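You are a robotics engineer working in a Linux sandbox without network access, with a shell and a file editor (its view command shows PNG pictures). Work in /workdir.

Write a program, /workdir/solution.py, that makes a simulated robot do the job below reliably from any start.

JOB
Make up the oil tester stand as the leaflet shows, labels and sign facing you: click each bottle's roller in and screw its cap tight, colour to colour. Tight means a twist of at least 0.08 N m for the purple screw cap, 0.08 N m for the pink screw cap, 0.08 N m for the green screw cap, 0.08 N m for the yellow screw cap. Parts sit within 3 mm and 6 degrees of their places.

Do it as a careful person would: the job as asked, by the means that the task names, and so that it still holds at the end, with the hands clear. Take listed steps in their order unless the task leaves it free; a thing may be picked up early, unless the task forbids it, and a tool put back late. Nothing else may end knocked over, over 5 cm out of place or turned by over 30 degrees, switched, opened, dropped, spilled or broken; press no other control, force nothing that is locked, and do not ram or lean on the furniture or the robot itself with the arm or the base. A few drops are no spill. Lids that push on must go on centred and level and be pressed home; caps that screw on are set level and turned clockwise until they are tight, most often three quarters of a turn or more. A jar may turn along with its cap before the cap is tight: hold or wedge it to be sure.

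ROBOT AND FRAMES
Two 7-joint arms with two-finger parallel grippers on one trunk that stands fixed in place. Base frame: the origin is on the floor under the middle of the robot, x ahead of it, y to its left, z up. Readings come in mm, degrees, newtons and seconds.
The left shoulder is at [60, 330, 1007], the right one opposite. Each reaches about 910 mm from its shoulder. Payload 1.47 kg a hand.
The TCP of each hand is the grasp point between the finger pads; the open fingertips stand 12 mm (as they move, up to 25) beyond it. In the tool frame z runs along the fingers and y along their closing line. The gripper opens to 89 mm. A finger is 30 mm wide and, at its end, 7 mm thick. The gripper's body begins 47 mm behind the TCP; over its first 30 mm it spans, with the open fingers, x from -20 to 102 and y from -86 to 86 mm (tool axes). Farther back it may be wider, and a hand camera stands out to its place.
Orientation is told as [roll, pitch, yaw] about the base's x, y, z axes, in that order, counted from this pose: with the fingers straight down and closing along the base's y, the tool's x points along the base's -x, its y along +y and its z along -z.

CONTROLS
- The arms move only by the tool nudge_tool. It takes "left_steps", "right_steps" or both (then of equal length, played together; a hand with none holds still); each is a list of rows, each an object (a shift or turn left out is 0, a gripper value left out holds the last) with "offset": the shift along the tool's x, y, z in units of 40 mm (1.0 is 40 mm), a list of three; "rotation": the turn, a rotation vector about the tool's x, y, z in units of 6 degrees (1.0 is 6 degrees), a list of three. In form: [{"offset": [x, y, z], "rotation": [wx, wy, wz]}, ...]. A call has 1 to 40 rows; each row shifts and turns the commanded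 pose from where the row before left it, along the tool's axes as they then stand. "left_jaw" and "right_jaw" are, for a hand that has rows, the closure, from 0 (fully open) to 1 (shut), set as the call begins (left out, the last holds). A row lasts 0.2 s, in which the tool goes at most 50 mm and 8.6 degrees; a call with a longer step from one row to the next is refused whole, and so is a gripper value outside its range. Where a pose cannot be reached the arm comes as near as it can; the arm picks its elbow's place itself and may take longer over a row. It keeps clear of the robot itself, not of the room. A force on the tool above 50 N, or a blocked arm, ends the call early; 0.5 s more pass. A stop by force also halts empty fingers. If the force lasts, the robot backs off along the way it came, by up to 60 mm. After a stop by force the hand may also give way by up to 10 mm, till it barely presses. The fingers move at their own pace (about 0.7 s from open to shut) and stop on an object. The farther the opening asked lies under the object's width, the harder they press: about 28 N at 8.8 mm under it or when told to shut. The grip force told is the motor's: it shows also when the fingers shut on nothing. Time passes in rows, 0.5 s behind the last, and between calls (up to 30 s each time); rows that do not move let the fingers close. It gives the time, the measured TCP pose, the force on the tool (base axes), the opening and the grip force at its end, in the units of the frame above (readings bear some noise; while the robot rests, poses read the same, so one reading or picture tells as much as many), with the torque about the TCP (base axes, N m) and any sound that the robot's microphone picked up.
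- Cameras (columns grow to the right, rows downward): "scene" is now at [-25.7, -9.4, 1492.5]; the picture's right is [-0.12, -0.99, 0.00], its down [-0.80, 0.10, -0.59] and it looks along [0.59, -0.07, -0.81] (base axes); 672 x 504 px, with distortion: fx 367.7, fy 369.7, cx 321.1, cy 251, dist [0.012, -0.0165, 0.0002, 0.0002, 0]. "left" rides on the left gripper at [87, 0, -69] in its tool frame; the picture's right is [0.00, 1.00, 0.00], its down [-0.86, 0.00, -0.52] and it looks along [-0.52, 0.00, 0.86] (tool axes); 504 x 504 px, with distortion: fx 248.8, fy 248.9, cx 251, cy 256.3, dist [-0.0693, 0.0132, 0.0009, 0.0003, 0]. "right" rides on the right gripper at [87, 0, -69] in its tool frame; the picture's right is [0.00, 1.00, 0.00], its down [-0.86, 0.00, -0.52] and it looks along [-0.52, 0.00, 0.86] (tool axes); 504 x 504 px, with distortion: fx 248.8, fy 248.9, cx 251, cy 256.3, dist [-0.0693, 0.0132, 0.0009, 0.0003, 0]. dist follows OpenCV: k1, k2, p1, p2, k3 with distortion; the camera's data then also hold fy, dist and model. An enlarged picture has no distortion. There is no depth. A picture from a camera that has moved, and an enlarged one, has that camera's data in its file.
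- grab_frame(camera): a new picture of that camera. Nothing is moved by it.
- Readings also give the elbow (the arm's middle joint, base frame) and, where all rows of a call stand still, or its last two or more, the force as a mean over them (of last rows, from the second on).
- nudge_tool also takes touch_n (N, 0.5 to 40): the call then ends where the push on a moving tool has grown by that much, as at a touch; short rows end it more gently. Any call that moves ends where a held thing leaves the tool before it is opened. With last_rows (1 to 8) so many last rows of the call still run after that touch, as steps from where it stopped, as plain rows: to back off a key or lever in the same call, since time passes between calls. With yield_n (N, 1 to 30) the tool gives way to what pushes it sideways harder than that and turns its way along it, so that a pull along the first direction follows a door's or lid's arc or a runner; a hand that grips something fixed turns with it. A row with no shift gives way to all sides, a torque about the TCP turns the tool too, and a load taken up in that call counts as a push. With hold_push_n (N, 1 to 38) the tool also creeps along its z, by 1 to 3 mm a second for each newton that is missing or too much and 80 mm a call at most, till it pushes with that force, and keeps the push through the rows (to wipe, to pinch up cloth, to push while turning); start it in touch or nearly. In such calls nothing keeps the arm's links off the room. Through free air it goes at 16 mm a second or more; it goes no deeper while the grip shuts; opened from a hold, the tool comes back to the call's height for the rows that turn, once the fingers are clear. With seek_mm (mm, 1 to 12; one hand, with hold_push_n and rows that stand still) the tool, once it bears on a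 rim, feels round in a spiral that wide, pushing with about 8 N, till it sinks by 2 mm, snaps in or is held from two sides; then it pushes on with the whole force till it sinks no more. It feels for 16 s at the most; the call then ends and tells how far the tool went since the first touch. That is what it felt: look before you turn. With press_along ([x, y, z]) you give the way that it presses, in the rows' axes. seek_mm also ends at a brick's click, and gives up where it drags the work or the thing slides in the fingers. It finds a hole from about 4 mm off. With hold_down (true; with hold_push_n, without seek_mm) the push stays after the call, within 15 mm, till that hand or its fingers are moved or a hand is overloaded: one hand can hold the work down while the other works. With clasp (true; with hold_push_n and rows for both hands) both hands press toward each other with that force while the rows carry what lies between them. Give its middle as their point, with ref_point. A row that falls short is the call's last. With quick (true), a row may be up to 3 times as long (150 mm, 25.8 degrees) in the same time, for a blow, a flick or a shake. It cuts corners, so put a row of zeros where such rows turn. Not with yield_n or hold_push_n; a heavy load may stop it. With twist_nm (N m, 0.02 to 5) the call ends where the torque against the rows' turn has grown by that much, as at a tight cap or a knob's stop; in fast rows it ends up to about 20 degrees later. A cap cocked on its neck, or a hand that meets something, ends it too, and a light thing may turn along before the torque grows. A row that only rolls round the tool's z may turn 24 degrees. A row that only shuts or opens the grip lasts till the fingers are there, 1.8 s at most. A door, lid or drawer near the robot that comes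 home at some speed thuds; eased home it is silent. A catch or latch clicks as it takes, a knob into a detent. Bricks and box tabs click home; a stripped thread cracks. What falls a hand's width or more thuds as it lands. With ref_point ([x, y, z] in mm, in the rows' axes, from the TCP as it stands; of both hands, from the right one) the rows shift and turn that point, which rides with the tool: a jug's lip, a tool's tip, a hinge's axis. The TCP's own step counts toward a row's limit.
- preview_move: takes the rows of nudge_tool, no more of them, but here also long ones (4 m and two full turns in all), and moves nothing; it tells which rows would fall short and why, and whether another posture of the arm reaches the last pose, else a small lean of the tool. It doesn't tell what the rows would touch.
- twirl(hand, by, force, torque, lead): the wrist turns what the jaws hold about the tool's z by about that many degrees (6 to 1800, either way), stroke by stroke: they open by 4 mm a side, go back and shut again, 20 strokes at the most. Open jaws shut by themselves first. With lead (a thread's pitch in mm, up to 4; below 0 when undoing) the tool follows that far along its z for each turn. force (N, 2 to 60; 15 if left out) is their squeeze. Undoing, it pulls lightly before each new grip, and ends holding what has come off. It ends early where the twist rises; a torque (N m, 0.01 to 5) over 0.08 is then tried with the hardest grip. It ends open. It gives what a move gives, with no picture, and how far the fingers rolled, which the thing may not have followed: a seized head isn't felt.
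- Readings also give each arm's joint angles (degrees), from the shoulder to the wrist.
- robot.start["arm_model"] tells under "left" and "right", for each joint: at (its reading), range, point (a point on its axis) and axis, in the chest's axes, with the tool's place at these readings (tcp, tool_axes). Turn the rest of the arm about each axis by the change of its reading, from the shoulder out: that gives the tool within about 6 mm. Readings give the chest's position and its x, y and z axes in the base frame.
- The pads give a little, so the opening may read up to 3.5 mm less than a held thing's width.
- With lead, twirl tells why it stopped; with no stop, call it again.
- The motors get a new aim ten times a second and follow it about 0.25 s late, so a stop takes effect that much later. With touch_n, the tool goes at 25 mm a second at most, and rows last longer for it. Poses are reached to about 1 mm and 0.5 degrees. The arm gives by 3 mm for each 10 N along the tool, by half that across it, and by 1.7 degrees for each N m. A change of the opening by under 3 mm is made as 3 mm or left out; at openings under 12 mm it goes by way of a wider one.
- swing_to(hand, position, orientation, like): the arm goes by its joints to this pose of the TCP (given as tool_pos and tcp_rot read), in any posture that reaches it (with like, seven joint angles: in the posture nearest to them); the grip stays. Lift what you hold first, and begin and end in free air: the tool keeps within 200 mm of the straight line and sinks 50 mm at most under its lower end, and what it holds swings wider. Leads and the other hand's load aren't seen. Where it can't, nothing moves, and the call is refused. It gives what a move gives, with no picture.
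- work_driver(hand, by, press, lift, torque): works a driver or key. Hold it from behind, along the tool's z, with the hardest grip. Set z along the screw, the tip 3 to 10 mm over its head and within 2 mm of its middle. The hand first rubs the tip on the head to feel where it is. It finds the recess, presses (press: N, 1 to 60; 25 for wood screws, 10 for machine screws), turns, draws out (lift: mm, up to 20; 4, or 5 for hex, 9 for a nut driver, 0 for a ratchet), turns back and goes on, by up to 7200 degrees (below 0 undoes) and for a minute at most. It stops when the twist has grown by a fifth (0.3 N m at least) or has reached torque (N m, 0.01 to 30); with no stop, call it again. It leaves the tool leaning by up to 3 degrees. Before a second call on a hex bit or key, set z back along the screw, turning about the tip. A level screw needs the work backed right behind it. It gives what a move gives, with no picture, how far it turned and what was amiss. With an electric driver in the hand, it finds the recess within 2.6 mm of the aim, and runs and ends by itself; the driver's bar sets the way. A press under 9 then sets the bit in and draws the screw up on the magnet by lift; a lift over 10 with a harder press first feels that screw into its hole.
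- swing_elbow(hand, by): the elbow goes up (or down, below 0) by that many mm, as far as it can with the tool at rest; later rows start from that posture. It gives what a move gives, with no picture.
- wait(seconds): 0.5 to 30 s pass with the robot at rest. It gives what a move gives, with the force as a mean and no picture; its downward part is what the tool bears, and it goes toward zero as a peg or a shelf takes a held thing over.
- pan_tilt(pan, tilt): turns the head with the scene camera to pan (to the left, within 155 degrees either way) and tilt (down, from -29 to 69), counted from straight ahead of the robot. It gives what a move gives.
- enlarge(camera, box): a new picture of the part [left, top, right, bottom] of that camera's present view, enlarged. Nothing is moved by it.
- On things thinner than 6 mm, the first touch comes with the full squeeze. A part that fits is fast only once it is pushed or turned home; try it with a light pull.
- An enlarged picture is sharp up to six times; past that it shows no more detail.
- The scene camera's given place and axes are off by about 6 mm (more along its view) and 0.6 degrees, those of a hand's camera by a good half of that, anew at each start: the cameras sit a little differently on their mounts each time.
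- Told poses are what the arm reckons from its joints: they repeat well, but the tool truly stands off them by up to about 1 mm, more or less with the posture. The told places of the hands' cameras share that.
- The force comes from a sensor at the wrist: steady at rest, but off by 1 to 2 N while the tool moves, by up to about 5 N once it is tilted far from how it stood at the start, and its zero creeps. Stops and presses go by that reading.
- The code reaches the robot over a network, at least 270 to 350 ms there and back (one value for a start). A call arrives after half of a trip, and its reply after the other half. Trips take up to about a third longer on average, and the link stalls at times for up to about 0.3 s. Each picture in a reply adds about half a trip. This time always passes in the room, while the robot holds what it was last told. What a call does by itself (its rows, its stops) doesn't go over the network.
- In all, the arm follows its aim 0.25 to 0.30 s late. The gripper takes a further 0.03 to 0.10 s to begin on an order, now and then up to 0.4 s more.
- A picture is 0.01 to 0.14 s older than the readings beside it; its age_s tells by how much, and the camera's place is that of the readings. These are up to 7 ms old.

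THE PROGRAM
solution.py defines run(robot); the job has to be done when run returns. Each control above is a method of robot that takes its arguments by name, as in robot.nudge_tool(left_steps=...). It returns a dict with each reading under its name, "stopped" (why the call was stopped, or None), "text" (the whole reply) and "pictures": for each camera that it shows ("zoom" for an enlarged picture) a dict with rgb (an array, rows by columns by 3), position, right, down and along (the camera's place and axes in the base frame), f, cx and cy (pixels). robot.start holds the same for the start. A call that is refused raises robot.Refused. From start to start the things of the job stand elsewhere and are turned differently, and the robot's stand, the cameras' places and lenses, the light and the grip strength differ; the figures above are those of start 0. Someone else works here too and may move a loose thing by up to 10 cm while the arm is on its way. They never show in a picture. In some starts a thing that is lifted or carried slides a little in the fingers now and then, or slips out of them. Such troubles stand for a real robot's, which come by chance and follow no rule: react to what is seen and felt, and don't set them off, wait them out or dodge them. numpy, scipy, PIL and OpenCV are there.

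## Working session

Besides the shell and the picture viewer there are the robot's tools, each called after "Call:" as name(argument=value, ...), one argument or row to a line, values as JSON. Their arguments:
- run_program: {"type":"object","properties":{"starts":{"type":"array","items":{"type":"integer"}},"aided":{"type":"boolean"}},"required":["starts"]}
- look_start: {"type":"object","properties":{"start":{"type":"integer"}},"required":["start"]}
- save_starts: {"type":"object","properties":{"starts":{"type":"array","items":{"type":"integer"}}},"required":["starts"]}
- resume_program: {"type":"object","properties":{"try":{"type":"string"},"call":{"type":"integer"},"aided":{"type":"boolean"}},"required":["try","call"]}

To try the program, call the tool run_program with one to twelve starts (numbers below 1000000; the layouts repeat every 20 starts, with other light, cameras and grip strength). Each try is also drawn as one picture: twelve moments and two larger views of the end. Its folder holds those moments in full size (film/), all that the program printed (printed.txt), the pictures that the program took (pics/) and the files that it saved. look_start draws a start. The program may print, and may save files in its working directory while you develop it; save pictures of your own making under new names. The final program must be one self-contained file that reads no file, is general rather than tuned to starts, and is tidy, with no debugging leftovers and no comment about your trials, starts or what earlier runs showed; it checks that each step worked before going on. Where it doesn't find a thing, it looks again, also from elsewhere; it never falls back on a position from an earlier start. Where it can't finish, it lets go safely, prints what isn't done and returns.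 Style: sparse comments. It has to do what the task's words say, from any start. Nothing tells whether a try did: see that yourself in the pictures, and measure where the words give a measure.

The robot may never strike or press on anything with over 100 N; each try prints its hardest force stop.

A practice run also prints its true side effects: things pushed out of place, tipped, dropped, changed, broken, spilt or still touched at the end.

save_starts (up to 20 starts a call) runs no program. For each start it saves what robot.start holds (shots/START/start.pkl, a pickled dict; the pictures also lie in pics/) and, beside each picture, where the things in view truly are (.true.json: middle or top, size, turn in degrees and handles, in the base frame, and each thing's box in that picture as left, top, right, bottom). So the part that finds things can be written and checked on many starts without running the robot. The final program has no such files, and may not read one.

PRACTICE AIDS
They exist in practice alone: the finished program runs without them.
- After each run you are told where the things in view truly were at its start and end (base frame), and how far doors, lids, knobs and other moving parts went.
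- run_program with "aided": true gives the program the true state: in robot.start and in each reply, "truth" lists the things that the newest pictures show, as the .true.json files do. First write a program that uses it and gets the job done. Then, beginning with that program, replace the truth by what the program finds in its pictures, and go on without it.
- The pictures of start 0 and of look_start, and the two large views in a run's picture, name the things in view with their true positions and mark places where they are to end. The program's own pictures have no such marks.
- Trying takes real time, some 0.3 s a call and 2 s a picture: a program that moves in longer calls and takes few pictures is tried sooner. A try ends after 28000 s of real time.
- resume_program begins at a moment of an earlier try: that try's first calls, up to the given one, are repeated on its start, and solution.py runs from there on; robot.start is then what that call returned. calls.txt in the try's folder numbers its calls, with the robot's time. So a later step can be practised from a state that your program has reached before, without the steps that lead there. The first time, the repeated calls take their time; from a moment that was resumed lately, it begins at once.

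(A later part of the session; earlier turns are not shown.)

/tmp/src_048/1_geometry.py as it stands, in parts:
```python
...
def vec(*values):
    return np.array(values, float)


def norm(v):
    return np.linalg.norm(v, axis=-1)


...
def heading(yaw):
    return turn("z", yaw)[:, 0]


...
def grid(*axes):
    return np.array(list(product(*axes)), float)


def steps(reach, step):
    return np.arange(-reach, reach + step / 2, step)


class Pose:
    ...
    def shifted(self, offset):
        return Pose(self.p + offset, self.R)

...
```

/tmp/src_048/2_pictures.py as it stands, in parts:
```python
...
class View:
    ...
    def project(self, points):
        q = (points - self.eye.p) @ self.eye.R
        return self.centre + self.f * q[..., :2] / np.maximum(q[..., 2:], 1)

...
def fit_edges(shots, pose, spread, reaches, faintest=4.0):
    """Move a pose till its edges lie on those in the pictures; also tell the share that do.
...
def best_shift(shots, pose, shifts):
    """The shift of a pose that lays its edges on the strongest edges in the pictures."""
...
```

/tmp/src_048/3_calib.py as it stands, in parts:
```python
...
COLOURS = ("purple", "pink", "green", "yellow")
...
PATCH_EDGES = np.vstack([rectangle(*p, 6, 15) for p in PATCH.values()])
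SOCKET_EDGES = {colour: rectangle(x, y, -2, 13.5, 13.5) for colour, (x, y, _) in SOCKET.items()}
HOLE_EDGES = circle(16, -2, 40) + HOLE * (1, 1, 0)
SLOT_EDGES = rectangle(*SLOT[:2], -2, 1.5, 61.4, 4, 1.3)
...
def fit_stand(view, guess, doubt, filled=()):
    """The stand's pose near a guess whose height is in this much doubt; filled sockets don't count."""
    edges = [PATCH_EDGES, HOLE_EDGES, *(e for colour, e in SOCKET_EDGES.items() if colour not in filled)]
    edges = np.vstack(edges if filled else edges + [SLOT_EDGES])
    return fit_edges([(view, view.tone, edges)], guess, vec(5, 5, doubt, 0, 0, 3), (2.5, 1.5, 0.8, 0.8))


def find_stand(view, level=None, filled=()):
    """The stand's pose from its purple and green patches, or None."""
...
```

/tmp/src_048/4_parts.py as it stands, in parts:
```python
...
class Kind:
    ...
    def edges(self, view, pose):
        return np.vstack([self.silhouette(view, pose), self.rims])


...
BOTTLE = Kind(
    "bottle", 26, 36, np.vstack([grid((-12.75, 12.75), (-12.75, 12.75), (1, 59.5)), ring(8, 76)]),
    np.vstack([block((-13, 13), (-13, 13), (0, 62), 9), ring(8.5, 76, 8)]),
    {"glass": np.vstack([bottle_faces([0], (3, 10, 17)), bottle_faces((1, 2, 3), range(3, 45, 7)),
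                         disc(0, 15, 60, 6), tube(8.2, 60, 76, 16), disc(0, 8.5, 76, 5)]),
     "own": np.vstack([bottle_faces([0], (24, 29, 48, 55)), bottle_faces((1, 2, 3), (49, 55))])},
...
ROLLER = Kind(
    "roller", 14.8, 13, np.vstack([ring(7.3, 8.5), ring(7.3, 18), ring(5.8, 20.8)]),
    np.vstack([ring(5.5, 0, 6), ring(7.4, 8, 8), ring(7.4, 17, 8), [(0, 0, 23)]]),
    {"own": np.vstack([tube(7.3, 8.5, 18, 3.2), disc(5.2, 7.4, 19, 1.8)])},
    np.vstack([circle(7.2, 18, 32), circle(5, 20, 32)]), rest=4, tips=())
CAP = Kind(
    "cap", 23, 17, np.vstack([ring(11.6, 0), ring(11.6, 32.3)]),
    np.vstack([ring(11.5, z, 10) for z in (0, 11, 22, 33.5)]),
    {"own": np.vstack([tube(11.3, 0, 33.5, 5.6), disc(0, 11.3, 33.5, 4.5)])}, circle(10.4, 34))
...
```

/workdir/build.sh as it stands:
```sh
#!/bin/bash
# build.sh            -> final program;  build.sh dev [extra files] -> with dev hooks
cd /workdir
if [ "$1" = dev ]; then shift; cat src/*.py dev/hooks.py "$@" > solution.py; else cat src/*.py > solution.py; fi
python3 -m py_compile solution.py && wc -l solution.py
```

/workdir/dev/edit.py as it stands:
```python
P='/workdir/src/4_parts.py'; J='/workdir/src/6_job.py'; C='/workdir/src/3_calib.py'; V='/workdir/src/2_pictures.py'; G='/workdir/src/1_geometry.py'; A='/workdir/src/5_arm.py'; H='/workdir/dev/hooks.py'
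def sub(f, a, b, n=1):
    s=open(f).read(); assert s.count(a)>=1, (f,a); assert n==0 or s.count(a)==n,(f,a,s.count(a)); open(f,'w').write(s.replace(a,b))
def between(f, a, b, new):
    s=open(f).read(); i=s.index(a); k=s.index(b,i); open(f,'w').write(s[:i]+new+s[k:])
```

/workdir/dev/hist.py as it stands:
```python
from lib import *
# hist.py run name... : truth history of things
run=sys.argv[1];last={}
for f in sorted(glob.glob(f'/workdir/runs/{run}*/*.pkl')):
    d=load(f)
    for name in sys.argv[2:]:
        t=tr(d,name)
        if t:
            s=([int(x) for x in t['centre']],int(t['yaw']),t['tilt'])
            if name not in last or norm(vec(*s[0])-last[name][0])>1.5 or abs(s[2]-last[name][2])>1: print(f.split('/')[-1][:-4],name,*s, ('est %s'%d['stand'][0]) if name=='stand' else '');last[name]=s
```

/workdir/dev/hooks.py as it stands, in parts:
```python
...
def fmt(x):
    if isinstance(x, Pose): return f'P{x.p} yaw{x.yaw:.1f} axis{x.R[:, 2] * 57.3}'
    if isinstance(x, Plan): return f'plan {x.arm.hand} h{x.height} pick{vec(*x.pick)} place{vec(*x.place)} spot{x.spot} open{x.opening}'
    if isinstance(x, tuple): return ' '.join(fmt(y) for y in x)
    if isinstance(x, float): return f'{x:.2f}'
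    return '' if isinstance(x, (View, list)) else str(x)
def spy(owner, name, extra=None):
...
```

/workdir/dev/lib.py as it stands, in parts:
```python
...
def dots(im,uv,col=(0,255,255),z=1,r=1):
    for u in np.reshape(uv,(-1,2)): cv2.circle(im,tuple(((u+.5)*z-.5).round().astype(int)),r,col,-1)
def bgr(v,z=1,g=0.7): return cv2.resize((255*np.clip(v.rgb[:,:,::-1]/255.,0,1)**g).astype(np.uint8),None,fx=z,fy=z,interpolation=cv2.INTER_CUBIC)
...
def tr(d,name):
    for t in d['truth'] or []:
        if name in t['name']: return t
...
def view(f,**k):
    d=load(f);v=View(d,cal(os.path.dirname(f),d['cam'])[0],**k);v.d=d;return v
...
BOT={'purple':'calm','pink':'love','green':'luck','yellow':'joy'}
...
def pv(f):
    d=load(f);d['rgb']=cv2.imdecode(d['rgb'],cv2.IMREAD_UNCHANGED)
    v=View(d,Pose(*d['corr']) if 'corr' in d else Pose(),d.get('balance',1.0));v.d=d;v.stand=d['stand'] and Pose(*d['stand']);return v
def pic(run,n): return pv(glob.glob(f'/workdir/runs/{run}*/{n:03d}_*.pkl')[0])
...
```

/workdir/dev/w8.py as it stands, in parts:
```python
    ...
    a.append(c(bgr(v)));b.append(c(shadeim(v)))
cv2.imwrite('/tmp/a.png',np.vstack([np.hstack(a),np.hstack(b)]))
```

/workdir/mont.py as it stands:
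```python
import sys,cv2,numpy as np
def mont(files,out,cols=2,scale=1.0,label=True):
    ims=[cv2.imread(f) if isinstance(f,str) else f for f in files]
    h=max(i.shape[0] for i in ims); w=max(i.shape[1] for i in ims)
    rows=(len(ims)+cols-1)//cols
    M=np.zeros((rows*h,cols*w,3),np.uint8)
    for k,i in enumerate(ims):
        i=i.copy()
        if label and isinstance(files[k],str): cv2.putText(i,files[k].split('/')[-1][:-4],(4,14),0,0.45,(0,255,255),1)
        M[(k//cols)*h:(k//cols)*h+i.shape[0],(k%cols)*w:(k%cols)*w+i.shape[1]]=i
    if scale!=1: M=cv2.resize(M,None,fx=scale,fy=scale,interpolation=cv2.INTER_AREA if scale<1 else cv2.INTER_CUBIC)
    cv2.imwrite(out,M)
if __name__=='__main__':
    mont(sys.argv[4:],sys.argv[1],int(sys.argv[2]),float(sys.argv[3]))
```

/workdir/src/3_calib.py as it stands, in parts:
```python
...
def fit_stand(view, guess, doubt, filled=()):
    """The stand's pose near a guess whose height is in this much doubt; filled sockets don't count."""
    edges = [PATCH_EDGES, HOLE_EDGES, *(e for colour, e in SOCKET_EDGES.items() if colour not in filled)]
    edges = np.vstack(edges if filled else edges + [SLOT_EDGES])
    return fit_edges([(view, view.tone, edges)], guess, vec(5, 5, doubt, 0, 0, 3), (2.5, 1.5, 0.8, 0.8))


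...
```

```bash
cd /workdir/dev && grep -B6 -A3 "check_hold\|doesn't sit right" ../runs/050_start94/log.txt | cut -c1-130 | head -16; echo; grep -B5 -A1 "doesn't sit right\|grip missed" ../runs/049_start97/log.txt | cut -c1-130 | head -24; ls ../runs/050_start92/*gauge*; python3 hist.py 049_start97 "pink screw" | tail -6
```

```text
       [[ 4.9, -1. , 20. ],
        [ 4.9, -0.9, 20. ]]]), sides=1, rest=4, least_seen=0.03, tips=()), colour='yellow'): (None, 0)} {'siS': [811, 255, 751], '
  locate c507 p95 P[665.7 290.6 748.8] yaw0.0 axis[ 0.   0.  57.3] 
  choose c507 p95 plan left h24 pick[ 0. 15.] place[34. 15.] spot[719.5   8.2 821.8] open36 
  pinpoint c509 p96 P[665.2 289.3 748.8] yaw0.0 axis[ 0.   0.  57.3] 
  follow_slide c516 p97 None exp P[-6.2  0.  35.2] yaw-0.0 axis[ 14.8  -0.  -55.3]
  fit SETBACK it doesn't sit right in the fingers
   c521 t1085 l [661.7, 290.1, 779.1] [-0.2, 14.9, -179.9] F [-1.0, 0.1, -0.9] w 22.3 stopped in row 12 (left hand): the force on 
== green cap t 1093.8 stand P[737.5   9.2 778.8] yaw-0.2 axis[ 0.   0.  57.3]
  survey c530 p99 {Part(kind=Kind(name='bottle', width=26, middle=36, outline=array([[-12.8, -12.8,   1. ],

        [ 4.9, -0.9, 20. ]]]), sides=1, rest=4, least_seen=0.03, tips=()), colour='yellow'): (<<run_path>.Pose object at 0x7f209cf
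  locate c209 p56 P[602.2 224.9 752. ] yaw0.0 axis[ 0.   0.  57.3] 
  choose c209 p56 plan left h18.5 pick[90. 15.] place[-17.3  15. ] spot[719.7 124.5 826. ] open24 
  pinpoint c211 p57 P[602.2 226.7 752. ] yaw0.0 axis[ 0.   0.  57.3] 
  follow_slide c223 p58 None exp P[-10.8  -0.   37.9] yaw90.0 axis[ 14.8   0.  -55.3]
  fit SETBACK it doesn't sit right in the fingers
   c225 t450 l [602.6, 227.8, 791.2] [0.0, 14.9, -90.1] F [0.3, 0.0, -0.3] w 14.8 stopped in row 10 (left hand): the force on the 
--
       [[ 4.9, -1. , 20. ],
        [ 4.9, -0.9, 20. ]]]), sides=1, rest=4, least_seen=0.03, tips=()), colour='yellow'): (None, 0)} {'siS': [810, 255, 751], '
  locate c462 p93 P[665.2 220.  748.9] yaw0.0 axis[ 0.   0.  57.3] 
  choose c462 p93 plan left h24 pick[ 0. 15.] place[38.3 15. ] spot[720.5  66.8 821. ] open36 
  pinpoint c464 p94 P[664.9 220.3 748.9] yaw0.0 axis[ 0.  -0.  57.3] 
  fit SETBACK the grip missed
== pink cap t 969.9 stand P[738.4   9.7 778. ] yaw-0.1 axis[ 0.   0.  57.3]
../runs/050_start92/016__gauge.pkl
../runs/050_start92/050_yellow-bottle_gauge.pkl
../runs/050_start92/076_yellow-roller_gauge.pkl
../runs/050_start92/084_purple-cap_gauge.pkl
../runs/050_start92/091_pink-cap_gauge.pkl
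../runs/050_start92/099_green-cap_gauge.pkl
../runs/050_start92/106_yellow-cap_gauge.pkl
001__sight_stand pink screw [665, 220, 766] 0 0 
095_pink-cap_survey pink screw [628, 183, 766] -15 0 
098_pink-cap_check_hold pink screw [670, 28, 892] 53 1 
100_pink-cap_inspect pink screw [720, 67, 839] 51 0 
```

```bash
cd /workdir/dev && python3 - <<'E'
from edit import *
sub(H,"isinstance(x, (View, list))","isinstance(x, (View, list, dict))")
E
awk '/== yellow bottle/{f=1} /== purple roller/{f=0} f' ../runs/050_start97/log.txt | grep -E "^  [a-z]|^   c[0-9]|^==" | grep -v survey | cut -c1-135 | head -34; python3 hist.py 050_start97 joy | head -8; python3 hist.py 050_start94 "green screw"; python3 hist.py 049_start97 "purple roller"
```

```text
== yellow bottle t 285.6 stand P[737.5   9.6 777.8] yaw-0.0 axis[ 0.   0.  57.3]
  label_mark c149 p43 0.94916505 
  find_label c149 p43 P[735.2 294.8 747.8] yaw28.0 axis[ 0.   0.  57.3] 
  locate c149 p43 P[735.2 294.8 747.8] yaw28.0 axis[ 0.   0.  57.3] 
  choose c149 p43 plan left h48 pick[28. 31.] place[-0.3 31. ] spot[719.5 -49.8 757.8] open40 
  pinpoint c151 p44 P[735.5 295.4 747.8] yaw27.2 axis[ 0.  -0.  57.3] 
  follow_slide c161 p45 P[-45.6  -0.1  71.9] yaw-0.0 axis[ 35.    0.  -45.3] exp P[-24.7  -0.   53.1] yaw-0.0 axis[ 29.5   0.  -49.1]
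  sight_place c162 p46 [718.9 -48.9 757.8] 
   c165 t335 l [710.6, -49.5, 860.6] [0.2, 37.8, 179.9] F [0.0, -0.1, 0.1] w 26.0 stopped in row 8 (left hand): the force on the tool c
  follow_slide c167 p47 P[-45.5  -0.1  72. ] yaw-0.0 axis[ 35.    0.  -45.3] exp P[-45.6  -0.1  71.9] yaw-0.0 axis[ 35.    0.  -45.3]
   c172 t347 l [710.5, -49.3, 860.7] [0.3, 37.8, 179.9] F [-0.2, 0.2, 0.0] w 26.0 stopped in row 5 (left hand): the force on the tool c
  follow_slide c174 p48 P[-45.6  -0.1  71.9] yaw-0.0 axis[ 35.    0.  -45.3] exp P[-45.5  -0.1  72. ] yaw-0.0 axis[ 35.    0.  -45.3]
   c178 t356 l [712.4, -49.2, 860.9] [0.2, 37.8, 179.9] F [-0.3, 0.2, 0.3] w 26.0 stopped in row 5 (left hand): the force on the tool c
  follow_slide c180 p49 P[-45.5  -0.1  72. ] yaw-0.0 axis[ 35.    0.  -45.3] exp P[-45.6  -0.1  71.9] yaw-0.0 axis[ 35.    0.  -45.3]
   c184 t366 l [711.1, -48.1, 860.5] [0.2, 37.8, 179.9] F [-0.2, 0.2, 0.2] w 26.0 stopped in row 6 (left hand): the force on the tool c
  follow_slide c186 p50 P[-45.5  -0.1  71.9] yaw-0.0 axis[ 35.    0.  -45.3] exp P[-45.5  -0.1  72. ] yaw-0.0 axis[ 35.    0.  -45.3]
   c191 t378 l [709.6, -48.8, 860.3] [0.2, 37.8, 179.9] F [-0.1, 0.2, 0.0] w 26.0 stopped in row 6 (left hand): the force on the tool c
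  follow_slide c193 p51 P[-45.6  -0.1  71.9] yaw-0.0 axis[ 35.    0.  -45.3] exp P[-45.5  -0.1  71.9] yaw-0.0 axis[ 35.    0.  -45.3]
   c195 t386 l [710.6, -49.1, 860.5] [0.2, 37.8, 179.9] F [0.0, 0.3, 0.4] w 26.0 stopped in row 5 (left hand): the force on the tool ch
  follow_slide c197 p52 P[-45.5  -0.1  72. ] yaw-0.0 axis[ 35.    0.  -45.3] exp P[-45.6  -0.1  71.9] yaw-0.0 axis[ 35.    0.  -45.3]
   c202 t397 l [710.6, -50.5, 860.7] [0.2, 37.8, 179.9] F [-0.1, -0.2, 0.2] w 26.0 stopped in row 6 (left hand): the force on the tool 
  follow_slide c204 p53 P[-45.5  -0.1  72. ] yaw-0.0 axis[ 35.    0.  -45.3] exp P[-45.5  -0.1  72. ] yaw-0.0 axis[ 35.    0.  -45.3]
   c209 t408 l [711.0, -50.2, 860.6] [0.2, 37.8, 179.9] F [0.0, -0.2, -0.4] w 26.0 stopped in row 5 (left hand): the force on the tool 
  follow_slide c211 p54 P[-45.5  -0.1  72. ] yaw-0.0 axis[ 35.    0.  -45.3] exp P[-45.5  -0.1  72. ] yaw-0.0 axis[ 35.    0.  -45.3]
   c216 t420 l [712.8, -49.0, 861.1] [0.2, 37.8, 179.9] F [-0.2, -0.1, 0.3] w 26.0 stopped in row 5 (left hand): the force on the tool 
  follow_slide c218 p55 P[-45.5  -0.1  72. ] yaw-0.0 axis[ 35.    0.  -45.3] exp P[-45.5  -0.1  72. ] yaw-0.0 axis[ 35.    0.  -45.3]
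   c223 t431 l [712.3, -47.3, 862.0] [0.3, 37.8, 179.9] F [-0.2, -0.1, 0.0] w 26.0 stopped in row 6 (left hand): the force on the tool 
  follow_slide c225 p56 P[-45.4  -0.1  72. ] yaw-0.0 axis[ 35.    0.  -45.3] exp P[-45.5  -0.1  72. ] yaw-0.0 axis[ 35.    0.  -45.3]
   c230 t442 l [710.7, -47.2, 862.0] [0.5, 37.8, -180.0] F [0.2, -1.7, 0.2] w 26.0 stopped in row 6 (left hand): the force on the tool 
  follow_slide c232 p57 P[-45.4  -0.1  72.1] yaw-0.0 axis[ 35.    0.  -45.3] exp P[-45.4  -0.1  72. ] yaw-0.0 axis[ 35.    0.  -45.3]
   c237 t454 l [708.6, -47.3, 861.7] [0.5, 37.8, 180.0] F [0.6, -1.4, 0.2] w 26.0 stopped in row 6 (left hand): the force on the tool c
  follow_slide c239 p58 P[-45.7  -0.   71.8] yaw-0.0 axis[ 35.    0.  -45.3] exp P[-45.4  -0.1  72.1] yaw-0.0 axis[ 35.    0.  -45.3]
   c244 t465 l [708.6, -48.2, 861.4] [0.2, 37.9, 179.9] F [0.4, -0.3, 0.0] w 26.0 stopped in row 5 (left hand): the force on the tool c
  follow_slide c246 p59 P[-45.9  -0.1  71.7] yaw-0.0 axis[ 35.    0.  -45.3] exp P[-45.7  -0.   71.8] yaw-0.0 axis[ 35.    0.  -45.3]
001__sight_stand joy [735, 295, 787] -63 0 
045_yellow-bottle_check_hold joy [688, -50, 819] -89 2 
047_yellow-bottle_check_hold joy [722, -49, 817] -89 9 
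049_yellow-bottle_check_hold joy [724, -49, 817] -89 9 
050_yellow-bottle_check_hold joy [723, -47, 817] -89 9 
051_yellow-bottle_check_hold joy [721, -49, 816] -89 9 
055_yellow-bottle_check_hold joy [724, -49, 817] -89 9 
056_yellow-bottle_check_hold joy [723, -47, 817] -90 7 
001__sight_stand green screw [665, 290, 766] 0 0 
097_green-cap_check_hold green screw [668, -26, 897] 34 5 
098_green-cap_survey green screw [664, 290, 766] 0 0 
101_green-cap_check_hold green screw [666, -28, 894] 34 0 
103_green-cap_inspect green screw [719, 9, 839] 32 0 
001__sight_stand purple roller [602, 225, 764] 0 0 
058_purple-roller_check_hold purple roller [654, 145, 875] -107 0 
059_purple-roller_gauge purple roller [602, 224, 764] 0 0 
063_purple-roller_check_hold purple roller [655, 145, 874] -110 1 
065_purple-roller_inspect purple roller [719, 125, 839] -110 0 
107_green-cap_inspect purple roller [721, 125, 839] -112 0 
```

```bash
cd /workdir/dev && cat > x1.py <<'E'
from lib import *
ims=[]
for run,n,kind in (('050_start97',45,BOTTLE),('050_start97',47,BOTTLE),('050_start97',49,BOTTLE),('050_start94',97,CAP),('049_start97',58,ROLLER)):
    v=pic(run,n); im=bgr(v); print(glob.glob(f'/workdir/runs/{run}/{n:03d}*'),v.rgb.shape)
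    if v.d['held']:
        v.eye=Pose(*v.d['mount'])@Pose(*v.d['corr']); h=Pose(*v.d['held'])
        dots(im,v.project(h(kind.edges(v,h)[:,0])))
    ims.append(cv2.resize(im,(400,400)))
v=pic('050_start92',91); im=bgr(v); s,sh=fit_stand(v,v.stand,0,COLOURS); print(s.p,s.yaw,sh,v.stand.p,v.stand.yaw)
dots(im,v.project(s(np.vstack([PATCH_EDGES,HOLE_EDGES])[:,0]))); ims.append(cv2.resize(im,(400,400)))
cv2.imwrite('/tmp/a.png',np.vstack([np.hstack(ims[:3]),np.hstack(ims[3:])]))
E
python3 x1.py
```

```text
['/workdir/runs/050_start97/045_yellow-bottle_check_hold.pkl'] (504, 504, 3)
['/workdir/runs/050_start97/047_yellow-bottle_check_hold.pkl'] (504, 504, 3)
['/workdir/runs/050_start97/049_yellow-bottle_check_hold.pkl'] (504, 504, 3)
['/workdir/runs/050_start94/097_green-cap_check_hold.pkl'] (504, 504, 3)
['/workdir/runs/049_start97/058_purple-roller_check_hold.pkl'] (504, 504, 3)
[734.82  10.67 778.09] 1.3919578726549056 0.3157894736842105 [734.9    9.51 778.09] -0.06487041491410794
```

View /tmp/a.png

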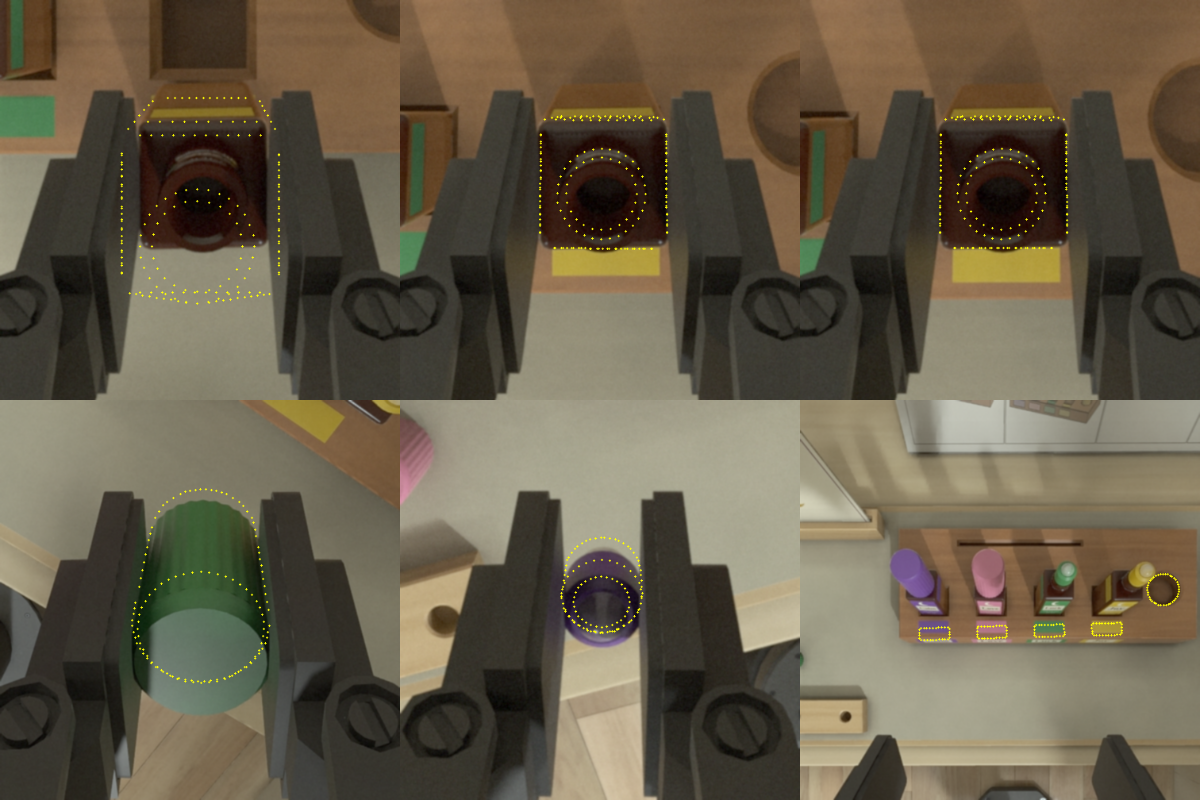

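```bash
cd /workdir/dev && grep "^== " ../runs/050_start92/log.txt | cut -c1-70; cat > x6.py <<'E'
from lib import *
import re
# stand fit in first survey picture vs truth
E=[]
for run in sorted(glob.glob('/workdir/runs/04[79]_*')+glob.glob('/workdir/runs/050_*')):
    fs=sorted(glob.glob(run+'/*.pkl'));prev=''
    for k,f in enumerate(fs):
        if f.endswith('_survey.pkl') and not prev.endswith('_survey.pkl') and k+2<len(fs):
            v=pv(f);t=tr(v.d,'tester stand')
            if t:
                filled=[c for c in COLOURS if (b:=tr(v.d,BOT[c])) and abs(b['centre'][2]-797)<2]
                s,sh=fit_stand(v,v.stand,0,filled)
                E.append((run[-11:],os.path.basename(f)[:3],v.d['cam'],len(filled),*(s.p[:2]-t['centre'][:2]).round(1),round(s.yaw,1),round(sh,2)))
        prev=f
A=np.array([e[3:] for e in E]);print(len(E),'abs err pct',np.percentile(abs(A[:,1]),[50,90,99,100]),np.percentile(abs(A[:,2]),[50,90,99,100]),'share',np.percentile(A[:,4],[0,1,10,50]))
for e in E:
    if abs(e[4])>1.8 or abs(e[5])>1.8 or abs(e[6])>0.7: print(e)
E
python3 x6.py
```

```text
== purple bottle t 81.8 stand P[734.9  10.5 778.1] yaw0.2 axis[ 0.   0
== pink bottle t 148.9 stand P[735.2  10.6 778.1] yaw0.2 axis[ 0.   0.
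== green bottle t 214.3 stand P[735.3  10.5 778.1] yaw0.1 axis[ 0.   0
== yellow bottle t 286.1 stand P[737.6  10.1 778.1] yaw-0.0 axis[ 0.  
== purple roller t 361.3 stand P[738.    9.8 778.1] yaw-0.1 axis[ 0.  
== pink roller t 417.8 stand P[738.    9.6 778.1] yaw0.0 axis[ 0.   0.
== green roller t 473.1 stand P[735.9  10.3 778.1] yaw-0.0 axis[ 0.   
== yellow roller t 529.6 stand P[735.7  10.5 778.1] yaw-0.1 axis[ 0.  
== purple cap t 603.7 stand P[738.1   9.9 778.1] yaw-0.1 axis[ 0.   0.
== pink cap t 838.8 stand P[735.7  10.5 778.1] yaw0.0 axis[ 0.   0.  5
== green cap t 1020.2 stand P[734.9   9.5 778.1] yaw-0.1 axis[ 0.   0.
== yellow cap t 1212.7 stand P[738.9   9.7 778.1] yaw-0.2 axis[ 0.   0
217 abs err pct [0.9  1.4  2.74 3.1 ] [0.5 1.3 1.7 1.8] share [0.46 0.49 0.73 0.92]
('047_start80', '125', 'left', 4, np.float64(1.1), np.float64(-0.1), 1.5, np.float64(0.46))
('049_start92', '082', 'left', 4, np.float64(-2.8), np.float64(0.1), -0.1, np.float64(0.54))
('050_start92', '014', 'right', 0, np.float64(-2.1), np.float64(0.5), 0.2, np.float64(0.84))
('050_start92', '069', 'left', 4, np.float64(-0.3), np.float64(1.0), 1.3, np.float64(0.49))
('050_start92', '085', 'left', 4, np.float64(-3.1), np.float64(-0.5), -0.1, np.float64(0.56))
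('050_start92', '092', 'left', 4, np.float64(-3.1), np.float64(0.6), -0.1, np.float64(0.54))
('050_start96', '014', 'right', 0, np.float64(-2.3), np.float64(1.5), 0.1, np.float64(0.83))
('050_start96', '017', 'right', 0, np.float64(-2.4), np.float64(1.7), 0.1, np.float64(0.81))
('050_start96', '025', 'right', 1, np.float64(-2.1), np.float64(1.6), 0.1, np.float64(0.83))
```

```bash
cd /workdir/dev && cat > x7.py <<'E'
from lib import *
def fit2(view, guess, doubt, filled=()):
    edges = [PATCH_EDGES, HOLE_EDGES, *(e for colour, e in SOCKET_EDGES.items() if colour not in filled)]
    shots = [(view, view.tone, np.vstack(edges if filled else edges + [SLOT_EDGES]))]
    guess = best_shift(shots, guess, grid(steps(4, 1), steps(4, 1), [0]))
    return fit_edges(shots, guess, vec(5, 5, doubt, 0, 0, 3), (2.5, 1.5, 0.8, 0.8))
rng=np.random.default_rng(0)
import collections
E=collections.defaultdict(list)
for run in sorted(glob.glob('/workdir/runs/04[79]_*')+glob.glob('/workdir/runs/050_*')+glob.glob('/workdir/runs/042_*')):
    fs=sorted(glob.glob(run+'/*.pkl'));prev=''
    for k,f in enumerate(fs):
        kind='survey' if f.endswith('_survey.pkl') and not prev.endswith('_survey.pkl') else 'place' if f.endswith(('bottle_sight_place.pkl','holder_sight_place.pkl')) else 'sign' if f.endswith('check_sign_hold.pkl') else None
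        prev=f
        if not kind: continue
        v=pv(f);t=tr(v.d,'tester stand')
        if not t or not v.stand: continue
        filled=[c for c in COLOURS if (b:=tr(v.d,BOT[c])) and abs(b['centre'][2]-797)<2] if 'bottle' in f else COLOURS
        for off in (0,2.5):
            a=rng.uniform(0,360);g=v.stand.shifted(off*heading(a))
            for name,fn in (('old',fit_stand),('new',fit2)):
                s,sh=fn(v,g,0 if kind=='survey' else 1,filled)
                E[kind,off,name].append((norm(s.p[:2]-t['centre'][:2]),abs(s.yaw),sh))
for k in sorted(E):
    A=np.array(E[k]);print(k,len(A),'err',np.percentile(A[:,0],[50,90,99,100]),'yaw',np.percentile(A[:,1],[90,100]),'share',np.percentile(A[:,2],[0,2,10,50]))
E
python3 x7.py
```

```text
('place', 0, 'new') 82 err [0.65 1.42 2.39 2.94] yaw [0.14 0.26] share [0.67 0.69 0.75 0.83]
('place', 0, 'old') 82 err [0.67 1.42 2.39 2.93] yaw [0.15 1.  ] share [0.67 0.69 0.75 0.83]
('place', 2.5, 'new') 82 err [0.65 1.42 2.4  2.94] yaw [0.14 0.27] share [0.67 0.69 0.75 0.83]
('place', 2.5, 'old') 82 err [0.87 2.26 3.32 3.97] yaw [0.29 1.56] share [0.49 0.51 0.58 0.8 ]
('sign', 0, 'new') 10 err [0.96 1.42 1.45 1.45] yaw [0.29 0.3 ] share [0.87 0.87 0.88 0.89]
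('sign', 0, 'old') 10 err [0.93 1.4  1.43 1.44] yaw [0.29 0.3 ] share [0.87 0.87 0.88 0.9 ]
('sign', 2.5, 'new') 10 err [0.97 1.39 1.44 1.45] yaw [0.29 0.29] share [0.87 0.88 0.88 0.89]
('sign', 2.5, 'old') 10 err [0.98 3.98 4.98 5.09] yaw [0.3  0.31] share [0.56 0.57 0.59 0.88]
('survey', 0, 'new') 371 err [1.02 1.65 2.28 2.95] yaw [0.31 0.53] share [0.48 0.65 0.8  0.94]
('survey', 0, 'old') 371 err [1.03 1.66 2.68 3.16] yaw [0.32 1.55] share [0.46 0.57 0.79 0.94]
('survey', 2.5, 'new') 371 err [1.02 1.65 2.23 2.95] yaw [0.31 0.53] share [0.46 0.64 0.8  0.94]
('survey', 2.5, 'old') 371 err [1.13 3.09 5.02 7.1 ] yaw [0.43 1.84] share [0.28 0.42 0.5  0.92]
```

```bash
cd /workdir/dev && python3 - <<'E'
from edit import *
sub(C,'''    edges = np.vstack(edges if filled else edges + [SLOT_EDGES])
    return fit_edges([(view, view.tone, edges)], guess, vec(5, 5, doubt, 0, 0, 3), (2.5, 1.5, 0.8, 0.8))
''','''    shots = [(view, view.tone, np.vstack(edges if filled else edges + [SLOT_EDGES]))]
    guess = best_shift(shots, guess, grid(steps(4, 1), steps(4, 1), [0]))
    return fit_edges(shots, guess, vec(5, 5, doubt, 0, 0, 3), (2.5, 1.5, 0.8, 0.8))
''')
E
cat > x8.py <<'E'
from lib import *
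E=[]
for run in sorted(glob.glob('/workdir/runs/04[479]_*')):
    for f in sorted(glob.glob(run+'/*_stand.pkl'))[:3]:
        v=pv(f);s=find_stand(v)
        E.append((v.d['cam']=='scene',*(s.p-(737,10,779)),s.yaw) if s else (v.d['cam']=='scene',99,99,99,99))
E=np.array(E)
for k in (0,1): print(k,(E[:,0]==k).sum(),abs(E[E[:,0]==k,1:]).max(0))
E
python3 x8.py; cd .. && ./build.sh dev
```

```text
0 40 [1.37 1.81 2.4  0.22]
1 20 [14.25 21.83 19.52  0.83]
1658 solution.py
```

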